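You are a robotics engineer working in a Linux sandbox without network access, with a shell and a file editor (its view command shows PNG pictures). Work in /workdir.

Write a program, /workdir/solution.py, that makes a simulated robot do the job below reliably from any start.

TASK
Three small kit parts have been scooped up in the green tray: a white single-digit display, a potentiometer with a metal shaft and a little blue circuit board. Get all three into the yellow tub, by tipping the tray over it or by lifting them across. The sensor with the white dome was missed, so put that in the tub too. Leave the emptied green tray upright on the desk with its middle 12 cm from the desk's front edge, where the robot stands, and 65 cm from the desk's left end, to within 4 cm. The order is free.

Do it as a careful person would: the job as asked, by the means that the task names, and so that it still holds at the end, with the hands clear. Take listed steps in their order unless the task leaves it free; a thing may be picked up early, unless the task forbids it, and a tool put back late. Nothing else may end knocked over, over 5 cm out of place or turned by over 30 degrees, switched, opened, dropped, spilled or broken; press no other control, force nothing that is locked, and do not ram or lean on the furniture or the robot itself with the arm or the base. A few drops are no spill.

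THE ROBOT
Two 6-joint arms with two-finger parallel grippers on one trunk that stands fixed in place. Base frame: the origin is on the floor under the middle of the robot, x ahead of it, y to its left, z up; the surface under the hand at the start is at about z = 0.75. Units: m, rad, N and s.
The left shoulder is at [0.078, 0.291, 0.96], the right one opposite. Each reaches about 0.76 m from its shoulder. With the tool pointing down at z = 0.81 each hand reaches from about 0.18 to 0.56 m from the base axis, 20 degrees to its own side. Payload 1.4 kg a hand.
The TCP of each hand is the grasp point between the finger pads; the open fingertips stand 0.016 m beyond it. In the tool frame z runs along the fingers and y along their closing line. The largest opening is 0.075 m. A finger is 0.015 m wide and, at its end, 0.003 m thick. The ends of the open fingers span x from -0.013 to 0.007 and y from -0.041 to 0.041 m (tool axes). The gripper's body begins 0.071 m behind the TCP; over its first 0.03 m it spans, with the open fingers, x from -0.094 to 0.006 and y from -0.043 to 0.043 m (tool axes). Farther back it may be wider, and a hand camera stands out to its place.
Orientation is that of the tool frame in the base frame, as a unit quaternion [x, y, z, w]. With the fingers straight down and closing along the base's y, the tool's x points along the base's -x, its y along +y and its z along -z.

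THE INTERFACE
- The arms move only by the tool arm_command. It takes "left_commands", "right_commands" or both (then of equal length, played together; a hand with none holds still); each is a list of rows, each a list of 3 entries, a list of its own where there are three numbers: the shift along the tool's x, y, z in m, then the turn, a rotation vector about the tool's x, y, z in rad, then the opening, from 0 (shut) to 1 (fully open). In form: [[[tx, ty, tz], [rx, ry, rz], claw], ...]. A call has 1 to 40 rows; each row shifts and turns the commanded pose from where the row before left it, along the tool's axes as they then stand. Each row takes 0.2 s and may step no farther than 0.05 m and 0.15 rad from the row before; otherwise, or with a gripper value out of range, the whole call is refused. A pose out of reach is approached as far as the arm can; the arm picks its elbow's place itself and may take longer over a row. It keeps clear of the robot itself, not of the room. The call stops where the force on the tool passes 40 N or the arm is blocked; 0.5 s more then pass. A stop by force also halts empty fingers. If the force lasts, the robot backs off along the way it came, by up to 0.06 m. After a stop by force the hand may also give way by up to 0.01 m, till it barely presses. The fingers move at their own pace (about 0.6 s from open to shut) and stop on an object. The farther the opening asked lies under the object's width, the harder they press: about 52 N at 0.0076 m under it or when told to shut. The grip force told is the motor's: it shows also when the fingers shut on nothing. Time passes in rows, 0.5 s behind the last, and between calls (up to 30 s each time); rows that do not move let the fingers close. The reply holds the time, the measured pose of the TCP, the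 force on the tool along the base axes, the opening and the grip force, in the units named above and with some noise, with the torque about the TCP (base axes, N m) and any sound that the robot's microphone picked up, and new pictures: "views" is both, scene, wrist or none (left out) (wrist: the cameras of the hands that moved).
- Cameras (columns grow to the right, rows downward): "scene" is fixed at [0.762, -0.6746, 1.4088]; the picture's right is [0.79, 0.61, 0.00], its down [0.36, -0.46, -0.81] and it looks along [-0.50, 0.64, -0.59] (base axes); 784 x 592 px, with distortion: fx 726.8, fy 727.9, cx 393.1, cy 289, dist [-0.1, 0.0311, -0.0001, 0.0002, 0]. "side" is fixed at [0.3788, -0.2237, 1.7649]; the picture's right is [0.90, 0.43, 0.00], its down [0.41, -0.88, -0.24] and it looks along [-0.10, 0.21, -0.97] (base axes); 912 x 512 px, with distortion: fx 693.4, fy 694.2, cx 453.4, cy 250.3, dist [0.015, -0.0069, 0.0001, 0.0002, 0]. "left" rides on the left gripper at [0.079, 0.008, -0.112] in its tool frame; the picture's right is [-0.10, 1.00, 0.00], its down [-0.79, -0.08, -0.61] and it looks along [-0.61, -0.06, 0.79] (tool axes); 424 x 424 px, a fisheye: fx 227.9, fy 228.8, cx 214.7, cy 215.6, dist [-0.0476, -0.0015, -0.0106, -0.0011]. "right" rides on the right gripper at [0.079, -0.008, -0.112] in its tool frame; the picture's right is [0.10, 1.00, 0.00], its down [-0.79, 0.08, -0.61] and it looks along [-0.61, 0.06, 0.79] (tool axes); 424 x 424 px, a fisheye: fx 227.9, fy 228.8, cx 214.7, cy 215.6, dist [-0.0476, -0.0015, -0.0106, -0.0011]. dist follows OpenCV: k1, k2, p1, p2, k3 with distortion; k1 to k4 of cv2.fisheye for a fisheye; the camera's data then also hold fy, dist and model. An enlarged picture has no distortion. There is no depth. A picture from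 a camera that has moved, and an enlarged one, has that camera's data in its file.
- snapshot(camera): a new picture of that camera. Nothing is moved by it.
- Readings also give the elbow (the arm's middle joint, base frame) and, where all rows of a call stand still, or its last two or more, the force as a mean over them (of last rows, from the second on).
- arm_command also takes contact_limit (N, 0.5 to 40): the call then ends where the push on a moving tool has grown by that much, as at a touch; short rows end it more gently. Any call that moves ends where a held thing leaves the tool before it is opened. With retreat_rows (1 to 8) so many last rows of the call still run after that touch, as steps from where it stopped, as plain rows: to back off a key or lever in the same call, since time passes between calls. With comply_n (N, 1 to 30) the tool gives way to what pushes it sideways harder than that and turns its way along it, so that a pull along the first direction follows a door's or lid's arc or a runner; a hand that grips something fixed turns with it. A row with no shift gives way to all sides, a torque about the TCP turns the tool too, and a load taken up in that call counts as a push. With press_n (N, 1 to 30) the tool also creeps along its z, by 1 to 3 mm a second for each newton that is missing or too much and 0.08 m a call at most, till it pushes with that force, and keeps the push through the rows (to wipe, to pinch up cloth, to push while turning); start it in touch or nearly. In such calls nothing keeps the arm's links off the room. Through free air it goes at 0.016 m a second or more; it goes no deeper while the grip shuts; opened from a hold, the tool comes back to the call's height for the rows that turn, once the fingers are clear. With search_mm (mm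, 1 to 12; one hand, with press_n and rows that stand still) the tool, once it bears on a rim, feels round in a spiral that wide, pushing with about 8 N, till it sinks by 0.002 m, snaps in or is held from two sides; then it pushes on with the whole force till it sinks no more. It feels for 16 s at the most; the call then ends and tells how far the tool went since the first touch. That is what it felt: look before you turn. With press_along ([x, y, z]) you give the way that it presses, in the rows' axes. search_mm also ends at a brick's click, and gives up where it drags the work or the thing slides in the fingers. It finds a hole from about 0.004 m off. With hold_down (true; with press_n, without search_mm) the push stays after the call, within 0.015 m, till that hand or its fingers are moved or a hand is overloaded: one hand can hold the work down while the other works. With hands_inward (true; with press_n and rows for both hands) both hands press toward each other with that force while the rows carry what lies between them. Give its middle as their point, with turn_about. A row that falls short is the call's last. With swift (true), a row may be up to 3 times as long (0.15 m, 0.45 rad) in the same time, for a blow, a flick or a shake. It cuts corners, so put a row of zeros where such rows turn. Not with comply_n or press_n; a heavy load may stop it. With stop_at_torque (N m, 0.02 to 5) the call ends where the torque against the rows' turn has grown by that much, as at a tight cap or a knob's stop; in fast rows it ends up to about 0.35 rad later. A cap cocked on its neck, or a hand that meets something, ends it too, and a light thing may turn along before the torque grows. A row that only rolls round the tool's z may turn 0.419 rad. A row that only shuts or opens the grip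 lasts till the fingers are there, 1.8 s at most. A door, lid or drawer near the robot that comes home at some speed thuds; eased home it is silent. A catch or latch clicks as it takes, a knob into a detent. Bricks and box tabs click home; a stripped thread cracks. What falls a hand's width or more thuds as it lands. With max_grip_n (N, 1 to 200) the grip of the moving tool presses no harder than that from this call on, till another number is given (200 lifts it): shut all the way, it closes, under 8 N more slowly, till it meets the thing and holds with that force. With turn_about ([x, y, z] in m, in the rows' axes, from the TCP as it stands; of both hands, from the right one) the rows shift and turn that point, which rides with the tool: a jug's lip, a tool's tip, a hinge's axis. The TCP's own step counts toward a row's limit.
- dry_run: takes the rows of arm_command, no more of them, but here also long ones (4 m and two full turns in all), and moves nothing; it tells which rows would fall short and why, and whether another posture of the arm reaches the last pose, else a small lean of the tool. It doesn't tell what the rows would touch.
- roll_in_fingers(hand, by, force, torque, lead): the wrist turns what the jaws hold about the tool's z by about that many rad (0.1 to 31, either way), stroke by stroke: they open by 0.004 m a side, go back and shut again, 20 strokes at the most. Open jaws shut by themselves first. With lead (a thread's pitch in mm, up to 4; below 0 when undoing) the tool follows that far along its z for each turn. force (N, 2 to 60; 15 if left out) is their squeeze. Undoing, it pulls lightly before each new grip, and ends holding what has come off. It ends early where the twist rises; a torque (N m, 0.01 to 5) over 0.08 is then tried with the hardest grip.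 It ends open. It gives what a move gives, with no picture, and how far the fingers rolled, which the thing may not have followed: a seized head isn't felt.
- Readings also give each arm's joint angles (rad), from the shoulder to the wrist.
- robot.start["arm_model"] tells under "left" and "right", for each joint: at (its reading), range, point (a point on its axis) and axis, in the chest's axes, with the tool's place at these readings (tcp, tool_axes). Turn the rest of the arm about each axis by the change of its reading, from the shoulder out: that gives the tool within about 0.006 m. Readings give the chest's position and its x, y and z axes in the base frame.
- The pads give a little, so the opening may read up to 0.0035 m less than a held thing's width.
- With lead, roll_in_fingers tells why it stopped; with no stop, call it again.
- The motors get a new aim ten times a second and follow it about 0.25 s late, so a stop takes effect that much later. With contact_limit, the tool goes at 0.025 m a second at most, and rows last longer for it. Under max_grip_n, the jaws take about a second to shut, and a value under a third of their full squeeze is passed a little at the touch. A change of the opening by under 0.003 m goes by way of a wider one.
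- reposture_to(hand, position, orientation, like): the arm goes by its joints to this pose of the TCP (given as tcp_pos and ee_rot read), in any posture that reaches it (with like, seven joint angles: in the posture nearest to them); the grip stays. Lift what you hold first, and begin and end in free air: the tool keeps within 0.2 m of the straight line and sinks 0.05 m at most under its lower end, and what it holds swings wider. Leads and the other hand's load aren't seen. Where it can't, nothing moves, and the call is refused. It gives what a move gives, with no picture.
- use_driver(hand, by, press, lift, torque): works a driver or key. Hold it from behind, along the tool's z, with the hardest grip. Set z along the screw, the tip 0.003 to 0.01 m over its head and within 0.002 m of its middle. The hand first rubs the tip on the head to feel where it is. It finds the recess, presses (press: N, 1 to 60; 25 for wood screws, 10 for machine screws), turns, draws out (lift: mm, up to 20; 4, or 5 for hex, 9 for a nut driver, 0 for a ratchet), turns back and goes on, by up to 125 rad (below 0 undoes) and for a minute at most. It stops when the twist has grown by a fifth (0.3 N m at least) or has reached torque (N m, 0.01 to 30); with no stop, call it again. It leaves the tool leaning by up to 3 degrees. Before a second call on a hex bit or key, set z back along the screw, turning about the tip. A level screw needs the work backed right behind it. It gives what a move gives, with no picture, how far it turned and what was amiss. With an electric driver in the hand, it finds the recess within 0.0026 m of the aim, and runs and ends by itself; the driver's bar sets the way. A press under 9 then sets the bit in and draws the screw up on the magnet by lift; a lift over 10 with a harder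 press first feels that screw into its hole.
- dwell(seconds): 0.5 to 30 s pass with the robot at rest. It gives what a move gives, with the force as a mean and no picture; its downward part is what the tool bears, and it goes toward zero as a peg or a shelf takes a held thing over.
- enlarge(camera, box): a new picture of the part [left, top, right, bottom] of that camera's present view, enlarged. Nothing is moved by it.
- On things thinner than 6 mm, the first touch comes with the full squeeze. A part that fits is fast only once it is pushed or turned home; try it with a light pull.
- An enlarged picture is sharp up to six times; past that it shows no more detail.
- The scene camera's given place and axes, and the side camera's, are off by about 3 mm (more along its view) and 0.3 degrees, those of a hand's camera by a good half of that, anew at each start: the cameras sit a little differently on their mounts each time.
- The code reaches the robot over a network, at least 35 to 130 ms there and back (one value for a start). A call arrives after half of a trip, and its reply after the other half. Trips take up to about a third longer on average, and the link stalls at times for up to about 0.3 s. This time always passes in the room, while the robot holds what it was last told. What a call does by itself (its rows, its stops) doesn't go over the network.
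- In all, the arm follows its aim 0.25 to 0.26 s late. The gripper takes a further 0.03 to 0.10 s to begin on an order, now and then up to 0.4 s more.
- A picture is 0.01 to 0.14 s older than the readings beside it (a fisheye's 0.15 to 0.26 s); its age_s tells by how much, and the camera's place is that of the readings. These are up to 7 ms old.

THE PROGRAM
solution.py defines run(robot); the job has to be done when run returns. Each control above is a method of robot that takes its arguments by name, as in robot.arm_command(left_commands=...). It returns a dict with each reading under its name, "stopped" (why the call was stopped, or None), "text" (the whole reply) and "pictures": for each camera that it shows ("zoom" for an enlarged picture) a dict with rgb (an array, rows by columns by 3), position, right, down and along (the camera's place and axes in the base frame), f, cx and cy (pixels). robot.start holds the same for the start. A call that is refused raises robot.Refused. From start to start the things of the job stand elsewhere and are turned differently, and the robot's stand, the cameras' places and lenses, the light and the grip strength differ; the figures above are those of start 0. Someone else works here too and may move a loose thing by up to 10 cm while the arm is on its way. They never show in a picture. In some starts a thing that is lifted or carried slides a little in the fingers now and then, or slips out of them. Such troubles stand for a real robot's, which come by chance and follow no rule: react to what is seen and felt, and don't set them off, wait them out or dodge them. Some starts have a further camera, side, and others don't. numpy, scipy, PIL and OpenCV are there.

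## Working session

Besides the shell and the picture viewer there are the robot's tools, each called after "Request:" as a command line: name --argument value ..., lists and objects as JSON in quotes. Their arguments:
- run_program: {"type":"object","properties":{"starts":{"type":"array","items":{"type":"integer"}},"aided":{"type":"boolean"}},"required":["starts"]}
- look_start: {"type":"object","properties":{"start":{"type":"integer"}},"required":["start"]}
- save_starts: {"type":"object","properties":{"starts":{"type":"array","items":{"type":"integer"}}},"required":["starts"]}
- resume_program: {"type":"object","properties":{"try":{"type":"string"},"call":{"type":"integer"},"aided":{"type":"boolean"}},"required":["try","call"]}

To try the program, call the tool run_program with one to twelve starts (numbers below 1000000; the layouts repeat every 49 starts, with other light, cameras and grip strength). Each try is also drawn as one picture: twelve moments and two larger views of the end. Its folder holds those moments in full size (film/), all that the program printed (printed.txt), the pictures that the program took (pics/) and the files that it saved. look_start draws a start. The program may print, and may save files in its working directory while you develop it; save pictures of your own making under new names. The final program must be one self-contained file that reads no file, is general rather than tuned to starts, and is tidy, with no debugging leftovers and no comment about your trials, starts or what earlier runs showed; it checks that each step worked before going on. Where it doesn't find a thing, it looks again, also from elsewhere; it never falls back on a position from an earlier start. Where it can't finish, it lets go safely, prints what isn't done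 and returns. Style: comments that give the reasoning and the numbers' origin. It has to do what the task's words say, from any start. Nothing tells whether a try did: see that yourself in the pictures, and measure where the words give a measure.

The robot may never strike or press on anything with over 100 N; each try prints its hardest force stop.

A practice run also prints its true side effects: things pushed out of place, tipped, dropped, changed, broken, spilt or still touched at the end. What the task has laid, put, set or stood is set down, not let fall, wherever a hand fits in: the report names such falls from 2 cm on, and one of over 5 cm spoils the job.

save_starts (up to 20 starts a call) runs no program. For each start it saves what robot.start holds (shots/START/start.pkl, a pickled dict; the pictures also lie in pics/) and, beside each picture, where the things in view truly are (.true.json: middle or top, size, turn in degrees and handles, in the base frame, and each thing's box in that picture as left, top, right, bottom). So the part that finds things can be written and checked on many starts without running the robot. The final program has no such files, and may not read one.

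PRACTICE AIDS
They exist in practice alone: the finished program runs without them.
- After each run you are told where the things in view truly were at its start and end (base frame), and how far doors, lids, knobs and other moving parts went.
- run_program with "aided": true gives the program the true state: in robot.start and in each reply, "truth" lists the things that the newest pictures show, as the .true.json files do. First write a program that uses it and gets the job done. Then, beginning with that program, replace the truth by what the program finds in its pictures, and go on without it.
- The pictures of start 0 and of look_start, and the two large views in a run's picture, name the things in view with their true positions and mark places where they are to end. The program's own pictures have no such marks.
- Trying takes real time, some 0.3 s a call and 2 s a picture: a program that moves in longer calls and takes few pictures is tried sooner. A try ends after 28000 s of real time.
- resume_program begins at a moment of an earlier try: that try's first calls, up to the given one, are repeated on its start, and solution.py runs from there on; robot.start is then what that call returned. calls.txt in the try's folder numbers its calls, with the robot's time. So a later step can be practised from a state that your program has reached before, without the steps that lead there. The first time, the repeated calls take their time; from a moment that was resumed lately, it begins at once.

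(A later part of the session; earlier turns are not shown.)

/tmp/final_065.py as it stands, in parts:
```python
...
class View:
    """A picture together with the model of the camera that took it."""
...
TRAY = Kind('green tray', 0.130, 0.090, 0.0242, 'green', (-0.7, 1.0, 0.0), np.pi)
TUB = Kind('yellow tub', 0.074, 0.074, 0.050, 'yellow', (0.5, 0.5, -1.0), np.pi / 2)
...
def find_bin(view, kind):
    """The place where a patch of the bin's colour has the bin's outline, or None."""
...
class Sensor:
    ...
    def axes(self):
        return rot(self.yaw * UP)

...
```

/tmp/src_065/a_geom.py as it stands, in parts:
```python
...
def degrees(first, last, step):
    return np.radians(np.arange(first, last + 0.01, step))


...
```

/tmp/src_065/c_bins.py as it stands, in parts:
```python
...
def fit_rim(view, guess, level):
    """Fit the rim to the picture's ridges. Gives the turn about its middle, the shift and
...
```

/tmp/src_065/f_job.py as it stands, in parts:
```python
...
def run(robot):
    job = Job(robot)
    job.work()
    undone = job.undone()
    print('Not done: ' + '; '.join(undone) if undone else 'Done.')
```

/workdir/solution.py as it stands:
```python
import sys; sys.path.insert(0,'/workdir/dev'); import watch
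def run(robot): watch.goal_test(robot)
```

View /workdir/runs/065_start5060/film.png

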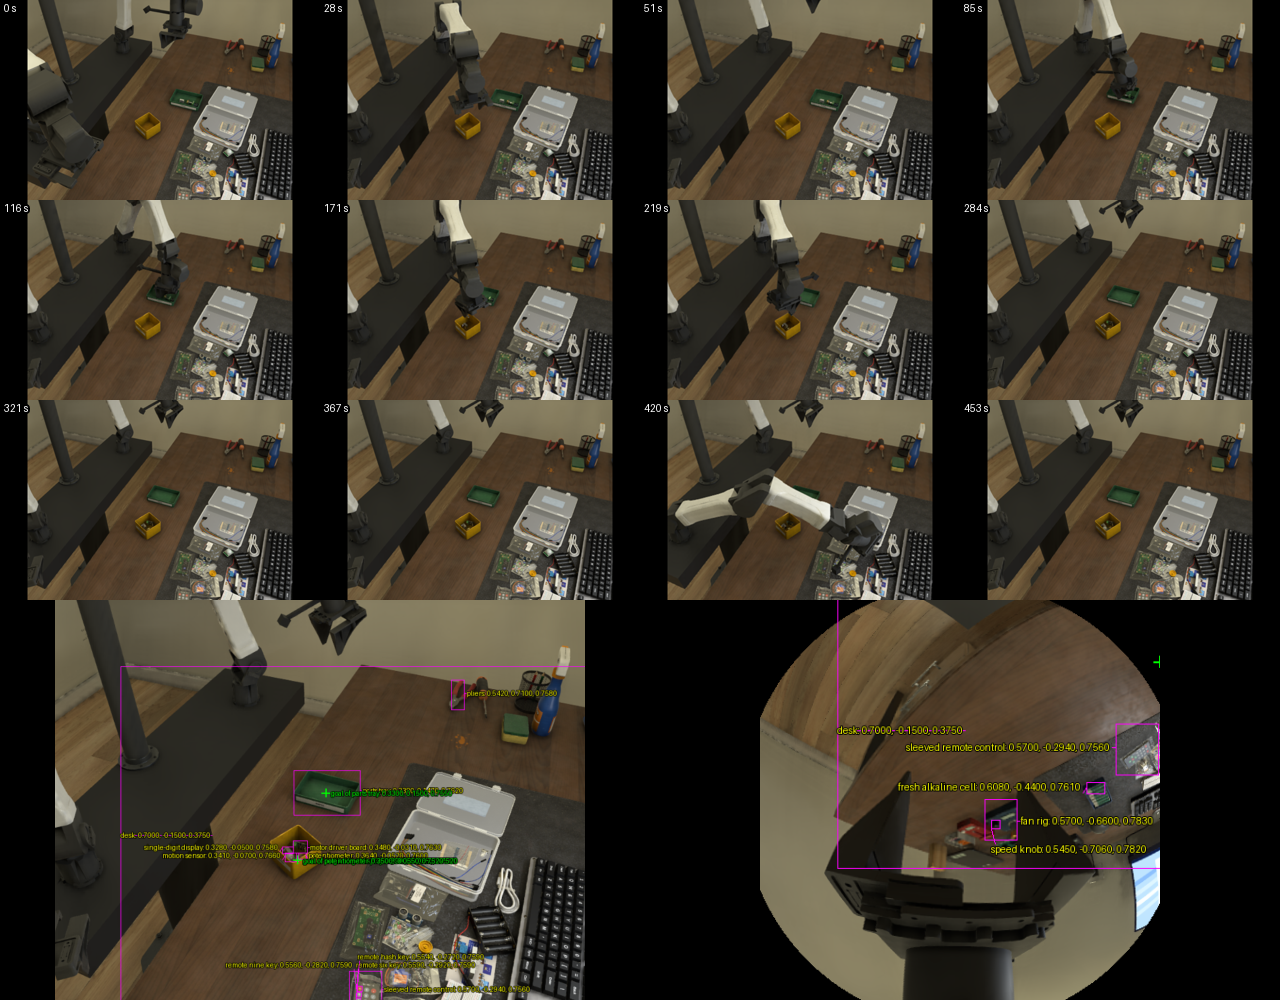

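```bash
cd /workdir; cp /tmp/final_065.py solution.py; cat runs/066_start5061/notes.txt | cut -c1-220; cat runs/066_start5061/calls.txt | sed -n '13,49p' | tr '\n' ';'; echo; cat > dev/t123.py <<'E'
from data import *
from f_job import *
from PIL import Image
def load(run,n):
    d=json.load(open(f'/workdir/runs/{run}/pics/{n}.json')); d['rgb']=np.array(Image.open(f'/workdir/runs/{run}/pics/{n}.png').convert('RGB')); return View(d)
if __name__=='__main__':
  import os
  for run in('065_start5061','066_start5061'):
    for f in sorted(glob.glob(f'/workdir/runs/{run}/pics/*.png'))[:60]:
        n=os.path.basename(f)[:-4]
        if int(n[:3])>121 or int(n[:3])<7: continue
        v=load(run,n); o=[]
        for k,c in((TRAY,[.461,-.164]),(TUB,[.202,-.167])):
            b=find_bin(v,k); o+=[None if not b else ((b.middle[:2]-c)*1000).round()]
        print(run[:3],n,v.position.round(3),v.axes[2].round(2),*o)
E
cd dev; python t123.py
```

```text
 11.9 #8 survey [1.  2.8] -0.1 [0.3 4.6] -0.1
 11.9 #8 == find_goal
 11.9 #12 survey [1.  2.8] -0.2 [0.3 4.6] -0.1
 19.0 #13   fingers 0.075 0.075
 20.1 #15   eye left True [-2.2 -0.4 -1. ]
 28.3 #18 inspect left green tray [-0.2  2.9] -0.2 [-0.7  0.6  0.4  3.7  0.1  0.9] [ 8. -2.  1.]
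 36.2 #23 inspect left yellow tub [1.4 3.1] -0.2 [-0.4 -0.3  0.9  3.7  0.3  1.3] [ 9.  1. -7.]
 44.7 #30 survey [1.  2.8] -0.2 [0.3 4.6] -0.1
 44.7 #30   front -45.5 [0.2987 0.005  0.75  ] 0.62
 44.7 #30   front -45.5 [0.2966 0.0071 0.75  ] 0.42
 54.3 #33   wide tray [-16.5  17.7   0. ] [-0.88 -0.82  0.85]
 56.4 #35   end 0.6270000000000004
 57.8 #37   end 0.6330000000000005
 61.6 #40   wide tray [-15.   17.7   0. ] [-1.13 -0.96  0.68]
 63.4 #42   end 0.6270000000000004
 64.8 #44   end 0.6270000000000004
 69.5 #49 survey [1.  2.9] -0.1 [0.4 4.6] -0.1
 69.5 #49 goal [ 0.3757 -0.0876  0.75  ]
 69.5 #49 goal err [-2.4  4.1  0. ]
13 19.0 s arm_command;14 20.1 s dwell;15 20.2 s enlarge;16 27.2 s arm_command;17 28.3 s dwell;18 28.5 s enlarge;19 31.4 s dwell;20 31.5 s snapshot;21 35.0 s arm_command;22 36.2 s dwell;23 36.3 s enlarge;24 37.9 s dwell;25 38.0 s snapshot;26 44.7 s arm_command;27 44.9 s snapshot;28 45.0 s snapshot;29 46.6 s enlarge;30 47.2 s enlarge;31 53.2 s arm_command;32 54.3 s dwell;33 54.5 s snapshot;34 56.4 s dwell;35 56.5 s snapshot;36 57.8 s dwell;37 57.9 s enlarge;38 60.5 s arm_command;39 61.6 s dwell;40 61.7 s snapshot;41 63.4 s dwell;42 63.5 s snapshot;43 64.8 s dwell;44 65.0 s enlarge;45 69.5 s arm_command;46 69.6 s snapshot;47 69.8 s snapshot;48 71.5 s enlarge;49 72.1 s enlarge;
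065 007_side [ 0.424 -0.388  1.791] [-0.14  0.2  -0.97] [2. 2.] [3. 4.]
065 008_scene [0.499 0.417 1.643] [-0.24 -0.52 -0.82] [-1. -5.] [-3. -4.]
065 009_zoom [ 0.424 -0.388  1.791] [-0.14  0.2  -0.97] [2. 2.] None
065 010_zoom [ 0.424 -0.388  1.791] [-0.14  0.2  -0.97] None [2. 4.]
065 011_side [ 0.424 -0.388  1.791] [-0.14  0.2  -0.97] [2. 4.] [3. 4.]
065 012_scene [0.499 0.417 1.643] [-0.24 -0.52 -0.82] [-1. -5.] [-3. -4.]
065 013_zoom [ 0.424 -0.388  1.791] [-0.14  0.2  -0.97] [2. 2.] None
065 014_zoom [ 0.424 -0.388  1.791] [-0.14  0.2  -0.97] None [2. 4.]
065 017_zoom [0.142 0.409 1.038] [ 0.59  0.61 -0.53] None None
065 022_zoom [ 0.373 -0.048  0.922] [ 0.57 -0.75 -0.33] [ 19. -38.] None
065 024_left [ 0.373 -0.048  0.922] [ 0.57 -0.75 -0.33] [  1. -19.] None
065 028_zoom [ 0.372 -0.066  0.916] [ 0.57 -0.77 -0.29] [ 11. -25.] None
065 030_left [ 0.372 -0.066  0.916] [ 0.57 -0.77 -0.29] [ 13. -26.] None
065 034_zoom [ 0.373 -0.066  0.914] [ 0.56 -0.78 -0.28] [ 13. -26.] None
065 036_left [ 0.373 -0.066  0.914] [ 0.56 -0.78 -0.28] [ 13. -26.] None
065 040_zoom [ 0.374 -0.066  0.917] [ 0.57 -0.77 -0.28] [ 14. -23.] None
065 042_left [ 0.374 -0.066  0.917] [ 0.57 -0.77 -0.28] [ 14. -25.] None
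065 046_zoom [ 0.185 -0.076  0.996] [ 0.19 -0.8  -0.56] None [ -3. -31.]
065 048_left [ 0.185 -0.076  0.996] [ 0.19 -0.8  -0.56] [ 28. -47.] [ -4. -28.]
065 051_side [ 0.424 -0.388  1.791] [-0.14  0.2  -0.97] [2. 4.] [3. 4.]
065 052_scene [0.499 0.417 1.643] [-0.24 -0.52 -0.82] [-1. -5.] [-3. -5.]
065 053_zoom [ 0.424 -0.388  1.791] [-0.14  0.2  -0.97] [2. 2.] None
065 054_zoom [ 0.424 -0.388  1.791] [-0.14  0.2  -0.97] None [2. 4.]
065 058_left [0.38  0.365 1.112] [ 0.72 -0.48 -0.5 ] [-1. 13.] None
065 062_zoom [ 0.382 -0.058  0.905] [ 0.58 -0.77 -0.27] [ 17. -41.] None
065 066_left [0.355 0.224 1.112] [ 0.72 -0.49 -0.5 ] [  8. -14.] None
065 070_zoom [ 0.397 -0.085  0.894] [ 0.6  -0.79 -0.17] [ 17. -40.] None
065 074_left [0.374 0.438 1.116] [ 0.72 -0.47 -0.5 ] [-2. 34.] None
065 078_zoom [ 0.393 -0.079  0.889] [ 0.59 -0.78 -0.18] [ 19. -43.] None
065 082_left [0.312 0.132 1.112] [ 0.82 -0.3  -0.48] [ 13. -23.] None
065 086_zoom [ 0.396 -0.08   0.891] [ 0.59 -0.79 -0.17] [ 17. -41.] None
065 090_left [0.373 0.294 1.115] [ 0.72 -0.48 -0.49] [ 5. -2.] None
065 093_zoom [ 0.395 -0.081  0.891] [ 0.59 -0.79 -0.17] [ 17. -41.] None
065 096_side [ 0.424 -0.388  1.791] [-0.14  0.2  -0.97] [2. 2.] [3. 4.]
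065 097_scene [0.499 0.417 1.643] [-0.24 -0.52 -0.82] [-1. -5.] [-3. -4.]
065 098_zoom [ 0.424 -0.388  1.791] [-0.14  0.2  -0.97] [2. 2.] None
065 099_zoom [ 0.424 -0.388  1.791] [-0.14  0.2  -0.97] None [2. 4.]
065 103_left [0.381 0.366 1.114] [ 0.73 -0.48 -0.49] [-1. 13.] None
065 105_left [0.381 0.366 1.114] [ 0.73 -0.48 -0.49] [-1. 13.] None
065 107_zoom [0.381 0.366 1.114] [ 0.73 -0.48 -0.49] None None
065 111_left [0.327 0.262 1.112] [ 0.58 -0.65 -0.5 ] [ 11. -25.] [ 3. 11.]
065 113_left [0.327 0.262 1.112] [ 0.58 -0.65 -0.5 ] [ 11. -25.] [ 5. 11.]
065 115_zoom [0.327 0.262 1.112] [ 0.58 -0.65 -0.5 ] None None
065 118_side [ 0.424 -0.388  1.791] [-0.14  0.2  -0.97] [2. 4.] [3. 5.]
065 119_scene [0.499 0.417 1.643] [-0.24 -0.52 -0.82] [-1. -5.] [-4. -1.]
065 120_zoom [ 0.424 -0.388  1.791] [-0.14  0.2  -0.97] [2. 2.] None
065 121_zoom [ 0.424 -0.388  1.791] [-0.14  0.2  -0.97] None [2. 4.]
066 007_side [ 0.424 -0.388  1.791] [-0.14  0.2  -0.97] [2. 2.] [3. 4.]
066 008_scene [0.499 0.417 1.643] [-0.24 -0.52 -0.82] [-1. -5.] [-3. -4.]
066 009_zoom [ 0.424 -0.388  1.791] [-0.14  0.2  -0.97] [2. 2.] None
066 010_zoom [ 0.424 -0.388  1.791] [-0.14  0.2  -0.97] None [2. 4.]
066 011_side [ 0.424 -0.388  1.791] [-0.14  0.2  -0.97] [2. 2.] [3. 4.]
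066 012_scene [0.499 0.417 1.643] [-0.24 -0.52 -0.82] [-1. -5.] [-4. -2.]
066 013_zoom [ 0.424 -0.388  1.791] [-0.14  0.2  -0.97] [2. 2.] None
066 014_zoom [ 0.424 -0.388  1.791] [-0.14  0.2  -0.97] None [2. 4.]
066 017_zoom [0.141 0.41  1.038] [ 0.59  0.61 -0.54] None None
066 021_zoom [ 0.374 -0.048  0.922] [ 0.58 -0.75 -0.33] [ 19. -38.] None
066 023_left [ 0.374 -0.049  0.921] [ 0.58 -0.75 -0.33] [ -1. -20.] None
066 027_zoom [ 0.174 -0.082  0.983] [ 0.16 -0.82 -0.55] None [ -3. -31.]
066 029_left [ 0.174 -0.082  0.983] [ 0.16 -0.82 -0.55] [ 32. -49.] [ -3. -29.]
066 032_side [ 0.424 -0.388  1.791] [-0.14  0.2  -0.97] [2. 4.] [3. 4.]
066 033_scene [0.499 0.417 1.643] [-0.24 -0.52 -0.82] [-1. -5.] [-3. -4.]
066 034_zoom [ 0.424 -0.388  1.791] [-0.14  0.2  -0.97] [2. 2.] None
066 035_zoom [ 0.424 -0.388  1.791] [-0.14  0.2  -0.97] None [2. 4.]
066 039_left [0.322 0.361 1.132] [ 0.72 -0.5  -0.48] [1. 5.] [ 5. 42.]
066 041_left [0.322 0.361 1.132] [ 0.72 -0.5  -0.48] [2. 5.] [ 5. 42.]
066 043_zoom [0.322 0.361 1.132] [ 0.72 -0.5  -0.48] None None
066 047_left [0.32  0.26  1.137] [ 0.57 -0.67 -0.47] [ 13. -25.] [6. 8.]
066 049_left [0.32  0.26  1.137] [ 0.57 -0.67 -0.47] [ 13. -25.] [ 6. 10.]
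066 051_zoom [0.32  0.259 1.137] [ 0.57 -0.67 -0.47] None None
066 054_side [ 0.424 -0.388  1.791] [-0.14  0.2  -0.97] [2. 4.] [3. 4.]
066 055_scene [0.499 0.417 1.643] [-0.24 -0.52 -0.82] [-1. -5.] [-4. -1.]
066 056_zoom [ 0.424 -0.388  1.791] [-0.14  0.2  -0.97] [2. 2.] None
066 057_zoom [ 0.424 -0.388  1.791] [-0.14  0.2  -0.97] None [2. 4.]
```

```bash
cd /workdir; sed -n '/^# -* tray and tub/,/^# -* the desk/p' solution.py | head -150; cd dev; cat > t124.py <<'E'
from t123 import *
ims=[]
for run,n in [('065_start5061',x) for x in('022_zoom','028_zoom','034_zoom','040_zoom','062_zoom','070_zoom','078_zoom','046_zoom')]+[('066_start5061','021_zoom'),('066_start5061','027_zoom')]:
    v=load(run,n); k=TUB if n in('046_zoom','027_zoom') else TRAY; g=find_bin(v,k)
    t,s,sh=fit_rim(v,g,level=False); print(run[:3],n,v.size,'guess',g.middle,np.degrees(g.yaw).round(1),'turn',np.degrees(t).round(1),'middle',(g.middle+s).round(3),'share %.2f'%sh)
    ims.append(cv2.resize(v.rgb,(400,400)))
ims+=[np.zeros_like(ims[0])]*2
Image.fromarray(np.vstack([np.hstack(ims[i:i+4]) for i in(0,4,8)])).save('/tmp/m.png')
E
python t124.py
```

```text
# ---------------------------------------------------------------- tray and tub

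# Outer sizes. `ridge` weighs red, green and blue so that the lit top of the rim stands
# out both from the shaded walls and from the wood. `period` is the turn that looks alike.
Kind = namedtuple('Kind', 'name length width height colour ridge period')
TRAY = Kind('green tray', 0.130, 0.090, 0.0242, 'green', (-0.7, 1.0, 0.0), np.pi)
TUB = Kind('yellow tub', 0.074, 0.074, 0.050, 'yellow', (0.5, 0.5, -1.0), np.pi / 2)
WALL = 0.002


class Bin:
    """The tray or the tub, standing upright on the desk; `rough` until its rim is fitted."""

    def __init__(self, kind, place, yaw, rough=False):
        self.kind, self.yaw, self.rough = kind, yaw, rough
        self.middle = np.array([place[0], place[1], DESK + kind.height])
        self.axes = rot(UP * yaw)
        self.half = np.array([kind.length, kind.width]) / 2

    def outside(self, points):
        """Level distance from the outer faces of the walls, negative within them."""
        return box_distance((points - self.middle) @ self.axes[:, :2], self.half)

    def distance(self, points):
        """Distance from the walls."""
        level = abs(self.outside(points) + WALL / 2) - WALL / 2
        return extruded(level, points[..., 2] - self.middle[2])

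    def corners(self, drop=0.0):
        signs = np.array([(1, 1), (-1, 1), (-1, -1), (1, -1)])
        return self.middle + (signs * self.half) @ self.axes[:, :2].T - UP * drop

    def rim(self):
        """Points along the rim's outer edge, short of the round corners, and their normals."""
        points, normals = [], []
        corners = self.corners()
        for first, second in zip(corners, np.roll(corners, -1, 0)):
            length = np.linalg.norm(second - first)
            along = (second - first) / length
            steps = np.arange(0.008, length - 0.0079, 0.003)
            points.append(first + steps[:, None] * along)
            normals.append(np.tile(np.cross(along, UP), (len(steps), 1)))
        return np.vstack(points), np.vstack(normals)

    def silhouette(self, view, chart, z):
        """The cells that the bin takes up in a view that is laid out at height z."""
        rays = np.vstack([self.corners(), self.corners(self.kind.height)]) - view.position
        cells = chart.index(view.position + rays * (z - view.position[2]) / rays[:, 2:])[:, ::-1]
        mask = np.zeros(chart.xy.shape[:2], np.uint8)
        cv2.fillConvexPoly(mask, cv2.convexHull(np.int32(cells * 16)), 1, shift=4)
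        return mask


class Hollow:
    """The inside of a bin. A hand that reaches into it cannot be on both sides of a wall,
    so all round the inside counts as solid."""

    def __init__(self, container):
        self.container = container

    def distance(self, points):
        return extruded(-self.container.outside(points) - WALL, points[..., 2] - self.container.middle[2])


def find_bin(view, kind):
    """The place where a patch of the bin's colour has the bin's outline, or None."""
    top = DESK + kind.height
    if view.position[2] < top + 0.03:
        return None
    colour = getattr(view.colours, kind.colour).astype(np.float32)
    # Wood speaks against the bin; other colours may be contents, a label or a finger.
    votes = colour - 0.9 * view.colours.wood - 0.1 * (1 - colour)
    spread = cv2.blur(view.sample(colour, WORKSPACE.at(top)),
                      (int(kind.width / WORKSPACE.cell),) * 2)
    best_score, best = 0.4, None
    for share, place in WORKSPACE.peaks(spread, 0.05, 3):
        if share < 0.3:
            break
        chart = Chart(place, 0.14, 0.0015)
        plan, coloured = (view.sample(image, chart.at(top)) for image in (votes, colour))
        for yaw in np.arange(0, kind.period, np.radians(3)):
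            shape = Bin(kind, place, yaw).silhouette(view, chart, top)
            ring = cv2.dilate(shape, chart.disc(0.012)) - shape
            scores = (cv2.filter2D(plan, -1, np.float32(shape), borderType=0)
                      - cv2.filter2D(coloured, -1, np.float32(ring), borderType=0)) / shape.sum()
            if scores.max() > best_score:
                best_score = scores.max()
                best = Bin(kind, chart.xy[np.unravel_index(scores.argmax(), scores.shape)], yaw, True)
    return best


def fit_rim(view, guess, level):
    """Fit the rim to the picture's ridges. Gives the turn about its middle, the shift and
    the share of the rim that was found. `level` is for a camera whose tilt is known."""
    ridge = ndimage.gaussian_filter(view.rgb @ np.float32(guess.kind.ridge), 0.7)
    points, normals = guess.rim()
    ends = abs(normals @ guess.axes[:, 0]) > 0.5
    rim = Outline(view, guess.middle, points - guess.middle, normals, np.cross(normals, UP),
                  [0.01, 0.01, 0.1, 0.02, 0.02, 0.0005] if level else [0.1, 0.1, 0.1, 0.02, 0.02, 0.02])
    tilts = [(0, 0)] if level else [(0, 0), (1, 0), (-1, 0), (0, 1), (0, -1)]
    best_motion, best_share = np.zeros(6), 0.0
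    for tilt in tilts:
        rim.motion = np.r_[0.08 * np.array(tilt), np.zeros(4)]
        for reach in (0.010, 0.006, 0.003, 0.0015, 0.001):
            # The rim's top is a stripe that is brighter than what lies on either side of it.
            # Where the outer wall is turned away, its edge against the desk is plainer still.
            across = partial(rim.profiles, ridge, reach)
            rise, fall = across(-0.0004) - across(0.0004), across(0.0004 - WALL) - across(-0.0004 - WALL)
            skyline = dot(view.position - rim.placed(rim.arms), normals) < 0.003
            fitting = rim.snap(np.minimum(rise, fall) + 0.3 * (rise + fall)
                               + skyline[:, None] * np.maximum(rise, 0), reach, 2) < 0.00025
        # Two parallel sides alone would leave the bin free to slide along them.
        share = min(fitting[ends].mean(), fitting[~ends].mean())
        if share > best_share:
            best_motion, best_share = rim.motion, share
        if share > 0.8:
            break
    return best_motion[:3], best_motion[3:], best_share


def refined(view, guess, enough):
    """The bin as a camera of known tilt shows it near a guess, if `enough` of its rim is found."""
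    turned, shift, share = fit_rim(view, guess, level=True) if guess else (0, 0, 0)
    return Bin(guess.kind, guess.middle + shift, guess.yaw + turned[2]) if share > enough else None


# ---------------------------------------------------------------- the desk and what lies on it
065 022_zoom [424 424] guess [ 0.48   -0.202   0.7742] 132.0 turn [2.9 1.9 2.1] middle [ 0.487 -0.206  0.775] share 0.40
065 028_zoom [424 424] guess [ 0.4725 -0.1885  0.7742] 135.0 turn [-3.3 -3.6 -1.8] middle [ 0.461 -0.182  0.787] share 0.68
065 034_zoom [424 424] guess [ 0.474  -0.19    0.7742] 135.0 turn [-2.3 -2.7 -1.7] middle [ 0.475 -0.188  0.765] share 0.42
065 040_zoom [424 424] guess [ 0.4755 -0.187   0.7742] 135.0 turn [-3.4 -3.5 -1.6] middle [ 0.464 -0.18   0.788] share 0.76
065 062_zoom [424 424] guess [ 0.4785 -0.205   0.7742] 132.0 turn [-3.5 -3.4  1.1] middle [ 0.461 -0.181  0.787] share 0.64
065 070_zoom [424 424] guess [ 0.4785 -0.2035  0.7742] 132.0 turn [ 1.4  4.7 -3.3] middle [ 0.479 -0.203  0.781] share 0.32
065 078_zoom [424 424] guess [ 0.48   -0.2065  0.7742] 132.0 turn [-3.9 -3.1  1.3] middle [ 0.461 -0.18   0.787] share 0.38
065 046_zoom [424 424] guess [ 0.1995 -0.1975  0.8   ] 39.0 turn [-4.3 -1.4  0.9] middle [ 0.197 -0.189  0.81 ] share 0.88
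066 021_zoom [424 424] guess [ 0.48   -0.202   0.7742] 132.0 turn [5.3 3.6 2.3] middle [ 0.489 -0.21   0.776] share 0.34
066 027_zoom [424 424] guess [ 0.1995 -0.1975  0.8   ] 42.0 turn [-4.1 -1.2 -2.1] middle [ 0.197 -0.189  0.811] share 0.82
```

Request:
save_starts --starts '[5061,5060]'

```text
shots/5061: start.pkl, pics/000_scene.true.json, pics/000_right.true.json, pics/000_left.true.json, pics/000_side.true.json
shots/5060: start.pkl, pics/000_scene.true.json, pics/000_right.true.json, pics/000_left.true.json, pics/000_side.true.json
```

```bash
cd /workdir; sed -n '/^class Outline/,/^class Chart/p' solution.py | head -70; sed -n '/    def camera(self/,/    def look/p' solution.py; sed -n '/^def plan_look(/,/^def plan_lookout/p' solution.py; sed -n '/    def tray_off/,$p' solution.py
```

```text
class Outline:
    """Points on a thing's edges, as offsets from its middle, that are turned and shifted
    until they lie on the edges of a picture. `leeway` is the likely size of that motion."""

    def __init__(self, view, middle, arms, normals, tangents, leeway):
        self.view, self.middle, self.leeway = view, middle, np.array(leeway)
        self.arms, self.normals, self.tangents = arms, normals, tangents
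        self.motion = np.zeros(6)

    def placed(self, offsets, motion=None):
        motion = self.motion if motion is None else motion
        return self.middle + motion[3:] + offsets @ rot(motion[:3]).T

    def profiles(self, image, reach, outward):
        """The image across each edge, `reach` to either side of a line moved `outward`."""
        across = np.linspace(-reach, reach, 61)[:, None] + outward
        return self.view.sample(image, self.placed(self.arms[:, None] + self.normals[:, None] * across), np.nan)

    def snap(self, strength, reach, least):
        """Move to where each profile is strongest. Tells by how much (m) each point misses."""
        view, strength = self.view, np.nan_to_num(strength)
        peak, last = strength.argmax(1), strength.shape[1] - 1
        found = (strength.max(1) > least) & (peak > 0) & (peak < last)
        misses = np.full(len(peak), np.inf)
        if found.sum() < 20:
            return misses
        on_edge = self.arms[found] + self.normals[found] * reach * (2 * peak[found, None] / last - 1)
        seen = view.project(self.placed(on_edge))
        square = unit(view.project(self.placed(on_edge + 0.001 * self.tangents[found])) - seen)[:, ::-1] * [1, -1]
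        pixel = np.linalg.norm(self.middle - view.position) / view.focal[0]

        def misfit(motion):
            off = dot(view.project(self.placed(self.arms[found], motion)) - seen, square) * pixel
            return np.r_[off, 0.0001 * motion / self.leeway]

        fit = least_squares(misfit, self.motion, loss='cauchy', f_scale=max(0.0001, reach / 15),
                            x_scale=self.leeway, max_nfev=6)
        self.motion, misses[found] = fit.x, abs(fit.fun[:-6])
        return misses


class Chart:
    def camera(self, place, axes):
        """The hand camera's model for a pose of the tool."""
        view = copy(self.eye)
        view.move(axes, place, np.zeros(3))
        return view

    def look(self, point=None, radius=None):
def plan_look(arm, obstacles, point, distance, unlike=()):
    """A pose from which the camera looks steeply down on a point, past the fingers, and if
    possible at 40 degrees to the lines of sight in `unlike`."""
    yaw, tilt, aside, ahead = grid(degrees(-90, 90, 10), degrees(-21, 72, 3),
                                   [0.04, 0.02, 0.0, -0.02], distance + np.array([0, 0.03, 0.07]))
    axes = tool_axes(arm.bearing(point) + yaw, tilt)
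    target = np.stack([aside, 0 * aside, ahead], -1)
    places = point - dot(axes, target[:, None])
    sight = dot(axes, (target - arm.eye.position)[:, None])
    slant = np.arccos(-sight[:, 2] / np.linalg.norm(sight, axis=1))
    around = point + 0.04 * heading(degrees(0, 345, 15))
    hidden = 1 - past_beam((point - sight)[:, None], around).mean(1)
    costs = (10 * abs(slant - 0.2) + 8 * abs(yaw) + abs(tilt) + 50 * (0.04 - aside)
             + 20 * (ahead - distance) + 50 * hidden)
    for line in unlike:
        costs += 30 * np.maximum(np.radians(40) - np.arccos(np.minimum(unit(sight) @ line, 1)), 0)
    usable = arm.reaches(places, axes) & (places[:, 2] > DESK + 0.075)
    best, cost = cheapest(costs, usable, lambda k: 1000 * crowding(
        arm, obstacles, places[k] - 0.015 * UP, axes[k], arm.FULL_OPENING))
    return NO_PLAN if best is None else Plan(cost, places[best], axes[best], arm.FULL_OPENING)


def plan_lookout(arm, front, points, facing):
    def tray_off(self):
        return np.linalg.norm((self.bins[TRAY].middle - self.goal)[:2])

    def hover(self, arm, plan, obstacles):
        """Wait over the start of the run-in. From there on shoulder and elbow each keep
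        turning one way, which makes their friction foreseeable."""
        arm.opening = plan.opening
        travel(arm, obstacles, plan.place - RUN_IN * plan.axes[:, 2] + HOVER * UP, plan.axes)

    def approach(self, arm, plan, start=None):
        """Come in two stages, so that the hand is in line before it is among things; unless
        told otherwise it runs in along its fingers. Tells how far short it stayed."""
        start = plan.place - RUN_IN * plan.axes[:, 2] if start is None else start
        for _ in range(3):
            arm.glide(start, plan.axes)
            arm.anchor()
            off = arm.settle(start, plan.axes)
            arm.anchor()
            if off < 0.005:
                break
            arm.rise(start[2] + HOVER)
        else:
            raise Trouble(f'the {arm.side} hand did not come into line')
        arm.glide(plan.place, plan.axes, speed=0.03)
        # More than friction explains, and it has met something: then it must not push on.
        short = np.linalg.norm(arm.pose[0] - plan.place)
        if short > 0.003 + 0.014 * arm.span(plan.place):
            return short
        return arm.settle(plan.place, plan.axes)

    def shift_tray(self):
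        """Pinch a wall and carry the tray to its goal, just clear of the desk."""
        def plans(arm):
            return plan_shift(arm, [*self.clutter(), self.bins[TUB]], self.parts or [],
                              self.bins[TRAY], self.goal)

        arm = self.use(min(self.arms, key=lambda arm: plans(arm)[0].cost + 8 * arm.span(self.goal)))
        self.parts = parts_in_tray(self.inspect(arm, TRAY), self.bins[TRAY])
        pinch, end = plans(arm)
        if pinch.place is None:
            raise Trouble('the tray is out of reach')
        self.hover(arm, pinch, self.obstacles())
        pinch, tray = self.confirm(arm, TRAY, pinch), self.bins[TRAY]
        if not pinch:
            return
        if self.approach(arm, pinch) > 0.007:
            raise Trouble("the fingers did not get over the tray's wall")
        if not 0.0004 < arm.fingers(0.0, max_grip_n=35) < 0.005:
            raise Trouble("the fingers do not hold the tray's wall")
        self.ground.bare |= tray.outside(WORKSPACE.at(DESK)) < 0
        rim = tray.rim()[0][::3]
        load = (np.vstack([rim, rim - 0.016 * UP]) - pinch.place) @ pinch.axes
        arm.glide(pinch.place + 0.008 * UP, pinch.axes, speed=0.03)
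        travel(arm, [self.clutter()[1], self.bins[TUB]], end.place + 0.008 * UP, end.axes, load, speed=0.07)
        arm.glide(end.place, end.axes, speed=0.03)
        arm.settle(end.place, end.axes, within=0.003, tries=2)
        turn = end.axes @ pinch.axes.T
        self.bins[TRAY] = Bin(TRAY, end.place + turn @ (tray.middle - pinch.place),
                              tray.yaw + rotvec(turn)[2], rough=True)
        arm.fingers(pinch.opening)
        arm.rise(end.place[2] + RUN_IN + HOVER)
        self.parts = parts_in_tray(self.inspect(arm, TRAY), self.bins[TRAY])

    # Taking the small things

    def best_arm(self, thing):
        """The arm that can both take a thing there and set it down in the tub."""
        load = PAD + 0.012 * np.vstack([np.eye(3), -np.eye(3)])

        def cost(arm):
            return (plan_grasp(arm, self.obstacles(thing), thing).cost
                    + plan_release(arm, self.obstacles(), self.bins[TUB], load, 0.034).cost
                    + 8 * arm.span(thing.middle))

        return min(self.arms, key=cost)

    def arm_for(self, place):
        """The best arm for a small thing whose shape is not known yet."""
        chart = Chart(place, 0.02, 0.002)
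        disc = np.linalg.norm(chart.xy - place[:2], axis=-1) < 0.012
        return self.best_arm(Part(chart, disc, DESK + WALL, np.float32(disc)))

    def take_from_tray(self, what='part'):
        self.carrier = self.carrier or self.arm_for(self.bins[TRAY].middle)
        arm = self.use(self.carrier)
        self.parts = parts_in_tray(self.inspect(arm, TRAY), self.bins[TRAY])
        if not self.parts:
            return
        obstacles = self.obstacles()
        options = []
        for part in self.parts:
            around = [Hollow(self.bins[TRAY]), *(other for other in self.parts if other is not part)]
            options.append((plan_grasp(arm, obstacles + around, part, self.shun), part))
        plan, part = min(options, key=lambda option: option[0].cost)
        if plan.place is None:
            self.carrier = None
            raise Trouble('the parts are out of reach')
        self.hover(arm, plan, obstacles)
        if checked := self.confirm(arm, TRAY, plan):
            self.pick(arm, checked, (part.cloud - plan.place) @ plan.axes, what)

    def locate_sensor(self):
        """Enlarge the likeliest places of each whole picture until one is the sensor. In
        full view it scores 0.6 to 0.85; other things score up to 0.5."""
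        # What the fixed cameras miss is most likely hidden by the box.
        near = self.ground.behind_box(self.fixed[self.cameras[0]].position)
        for _, view, enlarge in self.vantages(AHEAD if near is None else near):
            for place in apart(sensor_candidates(view, 5), self.not_sensor):
                zoom = enlarge(place, 0.04)
                sensor = fit_sensor(zoom, place, 0.012)
                if sensor.likeness > 0.55:
                    sensor.middle = zoom.on_plane(zoom.project(sensor.middle), Sensor.STANDING)
                    return sensor
        self.not_sensor.clear()
        raise Trouble('the sensor was not found')

    def sight_sensor(self, arm):
        """Measure the sensor from the hand. Its height is known, which sets the arm's."""
        known = self.sensor
        view = arm.look(known.middle, 0.04)
        # From under 25 degrees above it, a free search would mistake its distance and turn.
        grazing = unit(view.position - known.middle)[2] < np.sin(np.radians(25))
        found = fit_sensor(view, known.middle, 0.022, known.yaw if grazing else None)
        sharp = found.likeness > (0.35 if grazing else 0.47) and found.sharpened(view)
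        # Without sharp edges the distance is a guess, which holds only if nothing has moved.
        if not (sharp or found.likeness > 0.47 and np.linalg.norm(found.middle - known.middle) < 0.012):
            self.sensor = None
            self.not_sensor += [] if grazing else [known.middle]
            raise Trouble('the sensor is not where it seemed to be')
        found = sharp or found
        found.orient(view, known.yaw)
        shift = np.r_[known.middle[:2], Sensor.STANDING] - found.middle
        slack = 0.004 if np.linalg.norm(shift) < 0.02 else 1.0
        place, axes = arm.pose
        arm.learn(np.eye(3), shift, np.array([1, 1, 1, slack, slack, 0.001]))
        turn = arm.pose[1] @ axes.T
        found.middle, found.yaw = arm.pose[0] + turn @ (found.middle - place), found.yaw + rotvec(turn)[2]
        self.sensor = found
        return found

    def take_in_sight(self, arm, sight, what):
        """Take a thing outside the tray. The arm's error changes with its posture, so
        `sight` measures the thing anew until the hand hovers where it is to grasp."""
        plan = NO_PLAN
        for _ in range(5):
            thing = sight()
            last, obstacles = plan, self.obstacles(thing)
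            plan = plan_grasp(arm, obstacles, thing, self.shun, last.axes)
            if plan.place is None:
                raise Trouble('a thing lies out of reach')
            if (last.place is not None and np.linalg.norm(plan.place - last.place) < 0.012
                    and np.linalg.norm(plan.axes - last.axes) < 0.16):
                break
            self.hover(arm, plan, obstacles)
        self.pick(arm, plan, (thing.cloud - plan.place) @ plan.axes, what, thing is self.sensor)

    def take_sensor(self):
        self.sensor = self.sensor or self.locate_sensor()
        arm = self.use(self.best_arm(self.sensor))
        self.look_from_above(arm, self.sensor.middle)
        self.take_in_sight(arm, partial(self.sight_sensor, arm), 'sensor')

    def centre_on_sensor(self, arm, plan):
        """A last look, with the sensor between the open fingers, takes out the millimetre or
        two by which the arm's error has changed on the way. A poor pinch would squeeze it away."""
        seen = self.sensor.tracked(arm.look(self.sensor.middle, 0.04))
        if seen:
            shift, twist = seen.middle - self.sensor.middle, wrap(seen.yaw - self.sensor.yaw, np.pi)
            if np.linalg.norm(shift) > 0.006 or abs(twist) > np.radians(8):
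                raise Trouble('the sensor has been pushed')
            arm.settle(plan.place + shift, plan.axes, within=0.001)

    def sight_stray(self, arm, place):
        """The small thing that lies at a place, on the wood or on the mat."""
        view, chart = arm.look(place, 0.06), Chart(place, 0.05, 0.001)
        region = np.linalg.norm(chart.xy - place[:2], axis=-1) < 0.05
        floor = DESK + 0.002 * (WORKSPACE.read(np.float32(self.ground.bare), place[None])[0] < 0.5)
        for known in self.bins.values():
            region &= known.silhouette(view, chart, floor + 0.006) == 0
        near = [part for part in find_parts(view, chart, floor, region)
                if 1.2e-4 < part.area < 12e-4 and np.linalg.norm(part.middle - place) < 0.025]
        if not near:
            self.not_stray.append(place)
            raise Trouble('what looked like a dropped thing is none')
        return min(near, key=lambda part: np.linalg.norm(part.middle - place))

    def find_stray(self, what):
        """Where a lost thing may lie, nearest first to where it was lost. None if it is in the tub."""
        lost_at = self.lost_at.get(what, self.bins[TRAY].middle)
        over_tub = self.bins[TUB].outside(lost_at) < 0.03
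        # The sensor is known by its looks, so it can be sought where no change shows.
        below = [np.r_[lost_at[:2], Sensor.STANDING]] if what == 'sensor' and not over_tub else []
        for name, view, _ in islice(self.vantages(lost_at), len(self.cameras) + 3):
            places = self.ground.newcomers(view, self.bins.values(), self.before.get(name))
            for place in apart(sorted(places, key=lambda place: np.linalg.norm(place - lost_at)) + below,
                               self.not_stray):
                # A thing tumbles a few centimetres, and a person may have moved it by ten.
                if np.linalg.norm((place - lost_at)[:2]) < 0.15:
                    return place
        self.lost_at.pop(what, None)
        if not over_tub:
            raise Trouble(f'the lost {what} is out of sight')
        # What slipped out over the tub and lies nowhere round it has fallen in.
        self.done[what] += 1
        return None

    def fetch_part(self):
        place = self.find_stray('part')
        if place is not None:
            arm = self.use(self.arm_for(place))
            self.look_from_above(arm, place)
            self.take_in_sight(arm, partial(self.sight_stray, arm, place), 'part')

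    def fetch_sensor(self):
        self.take_from_tray('sensor')
        in_tray, self.parts = self.parts, []
        place = None if in_tray else self.find_stray('sensor')
        if place is not None:
            self.take_tumbled(self.use(self.arm_for(place)), place)

    def take_tumbled(self, arm, place):
        """A fallen sensor may lie in any way and on anything. Pictures from three sides tell how."""
        clues = []
        for _ in range(3):
            self.look_from_above(arm, place, unlike=[one.axes[2] for one in clues])
            clues.append(Clues(arm.look(place, 0.06), place))
        found = find_tumbled(clues, place, 0.03)
        # The sensor scores over 170 even in shade and partly hidden, other things up to 120.
        if found.likeness < 145:
            self.not_stray.append(place)
            raise Trouble('what looked like the dropped sensor is something else')
        if found.axes[2, 2] > np.cos(np.radians(12)) and found.middle[2] < Sensor.STANDING + 0.006:
            self.sensor = Sensor(np.r_[found.middle[:2], Sensor.STANDING, rotvec(found.axes)[2]], found.likeness)
            return

        def sight():
            return found.fitted([Clues(arm.look(found.middle, 0.06), found.middle)], 0.002)

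        self.take_in_sight(arm, sight, 'sensor')

    def pick(self, arm, plan, points, what, on_its_feet=False):
        """Pinch and lift a thing whose points are given in tool axes."""
        arm.opening = plan.opening
        self.shun.append(plan.axes[:, 1])
        if what == 'sensor':
            self.lost_at[what] = plan.place
        # Far out, the sensor can be reached only with a sloping closing line. That holds it by
        # edges, from which it may slip, so it is not carried high and far like that.
        sloping = on_its_feet and abs(plan.axes[2, 1]) > np.sin(np.radians(10))
        nearer = plan_nearer(arm, self.obstacles(), plan, self.sensor.middle) if sloping else NO_PLAN
        # A poor pinch can push the sensor out of reach; in the tray it costs only a try.
        if self.approach(arm, plan) > (0.004 if on_its_feet else 0.007):
            raise Trouble('the fingers met something on their way in')
        if on_its_feet:
            self.centre_on_sensor(arm, plan)
        if sloping:
            # The pads get farthest past the dome if the lower tip stays on the mat while they
            # shut, which lifts it by 2 mm. The soft arm makes under 5 N of 3 mm.
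            place, axes = arm.pose
            arm.nod(place[2] - tips_below(axes, plan.opening) - self.sensor.floor + 0.003)
        if arm.fingers(0.0, max_grip_n=20) < EMPTY:
            raise Trouble('the fingers caught nothing')
        self.load = Load(arm, points[::len(points) // 80 + 1], plan, what)
        self.tries[self.deliver] = 0
        # Drawing back a little first takes the thing out from under any rim beside it.
        arm.glide(plan.place + 0.01 * (UP - plan.axes[:, 2]), plan.axes)
        if nearer.place is not None:
            self.stand_nearer(nearer)
        else:
            arm.rise(plan.place[2] + CARRY)
            self.hold_on()
        self.shun.clear()

    def stand_nearer(self, plan):
        """Keeping the sensor low and upright, stand it where it can be taken anew."""
        (arm, points, grasp, _), sensor = self.load, self.sensor
        arm.rise(grasp.place[2] + HOVER)
        travel(arm, self.obstacles(), plan.place + HOVER * UP, plan.axes, points, speed=0.12)
        arm.glide(plan.place, plan.axes, speed=0.03)
        self.hold_on()
        arm.fingers(plan.opening)
        self.load, turn = None, plan.axes @ grasp.axes.T
        sensor.middle = plan.place + turn @ (sensor.middle - grasp.place)
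        sensor.yaw += rotvec(turn)[2]
        self.lost_at['sensor'] = sensor.middle
        arm.rise(plan.place[2] + CARRY)

    # Into the tub

    def hold_on(self):
        if self.load.arm.width < EMPTY:
            raise Trouble('the thing has slipped out')

    def deliver(self):
        """Set the load down on the tub's floor, or on what lies there."""
        arm, points = self.load.arm, self.load.points
        for attempt in range(4):
            self.hold_on()
            if attempt:
                self.inspect(arm, TUB)
            plan = plan_release(arm, self.obstacles(), self.bins[TUB], points, arm.width + 0.009,
                                self.spots, self.shun)
            if plan.place is None:
                raise Trouble('the tub is out of reach')
            travel(arm, self.obstacles(), plan.place + CARRY * UP, plan.axes, points, speed=0.12)
            if plan := self.confirm(arm, TUB, plan):
                break
        else:
            raise Trouble('the tub does not stay in one place')
        self.hold_on()
        self.shun.append(plan.axes[:, 1])
        # Things in the tub are up to 25 mm high; what stops the load sooner is the rim.
        if self.approach(arm, plan, plan.place + TUB.height * UP) > 0.025:
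            raise Trouble("the load met the tub's rim")
        self.hold_on()
        arm.fingers(plan.opening)
        self.spots.append(np.r_[(plan.place + plan.axes @ points.mean(0))[:2], self.bins[TUB].middle[2]])
        self.load, self.let_go = None, (self.load, arm.pose[0])
        self.shun.clear()
        arm.rise(plan.place[2] + CARRY)

    def count(self):
        """A thing is in the tub if it left the fingers between its walls, or if it slipped out
        over it and more of the floor is covered now; a thing covers up to 7 cm^2."""
        (arm, _, _, what), place = self.let_go
        filled, tub = filling(self.inspect(self.use(arm), TUB), self.bins[TUB]), self.bins[TUB]
        if tub.outside(place) < -0.008 and (place[2] < tub.middle[2] + 0.005 or filled > self.filled + 3e-4):
            self.done[what] += 1
        else:
            self.lost_at[what], self.sensor = place, None
        self.filled, self.let_go = filled, None

    # Keeping order

    def recover(self):
        """After a trouble: keep what is still held, get the hands clear, and look afresh."""
        if self.load and self.load.arm.fingers(0.0) < EMPTY:
            self.load, self.let_go = None, (self.load, self.load.arm.pose[0])
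        for arm in self.arms:
            if not (self.load and self.load.arm is arm):
                arm.opening = max(arm.opening, arm.width + 0.008, 0.02)
                if arm.pose[0][2] < DESK + CARRY:
                    arm.fingers(arm.opening)
            arm.rise(DESK + CARRY + 0.015)
        if not self.load:
            self.survey()
        self.shaken = False

    def put_back(self):
        """A load that cannot be delivered is set down, if possible where it was taken."""
        arm, points, grasp, _ = self.load
        with suppress(Trouble):
            travel(arm, self.obstacles(), grasp.place + CARRY * UP, grasp.axes, points, speed=0.12)
        place, axes = arm.pose
        with suppress(Trouble):
            arm.glide(np.r_[place[:2], grasp.place[2] + 0.002], axes, speed=0.04)
        arm.fingers(arm.width + 0.009)
        self.load, self.shaken = None, True
        self.carrier = next(other for other in self.arms if other is not arm)

    def next_step(self):
        """The first step that is needed and has not used up its tries."""
        sensor_astray = not self.done['sensor'] and 'sensor' in self.lost_at and not self.sensor
        found_bins = len(self.bins) == 2
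        steps = [(self.recover, self.shaken, 50),
                 (self.deliver, self.load, 3),
                 (self.put_back, self.load, 30),
                 (self.count, self.let_go, 16),
                 (self.begin, not self.before, 3),
                 (self.find_goal, self.goal is None, 5),
                 (self.shift_tray, found_bins and self.goal is not None and self.tray_off() > 0.02, 8),
                 (self.take_from_tray, found_bins and self.parts != [], 14),
                 (self.fetch_part, self.parts == [] and self.done['part'] < PARTS, 4),
                 (self.fetch_sensor, sensor_astray, 6),
                 (self.take_sensor, found_bins and not self.done['sensor'], 6),
                 (self.survey, not self.checked, 4)]
        return next((step for step, needed, limit in steps if needed and self.tries[step] < limit), None)

    def work(self):
        while step := self.next_step():
            self.tries[step] += 1
            self.checked = step == self.survey
            try:
                step()
            except (Trouble, self.robot.Refused) as trouble:
                print(f'Trouble in {step.__name__}: {trouble}')
                self.shaken = True

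    def undone(self):
        placed = self.goal is not None and self.tray_off() < 0.035
        return [text for text, done in (
            (f"only {self.done['part']} of {PARTS} parts were seen to reach the tub", self.done['part'] >= PARTS),
            ('the tray is not known to be empty', self.parts == []),
            ('the sensor was not seen to reach the tub', self.done['sensor']),
            ('the tray is not at its place', placed)) if not done]


def run(robot):
    job = Job(robot)
    job.work()
    undone = job.undone()
    print('Not done: ' + '; '.join(undone) if undone else 'Done.')
```

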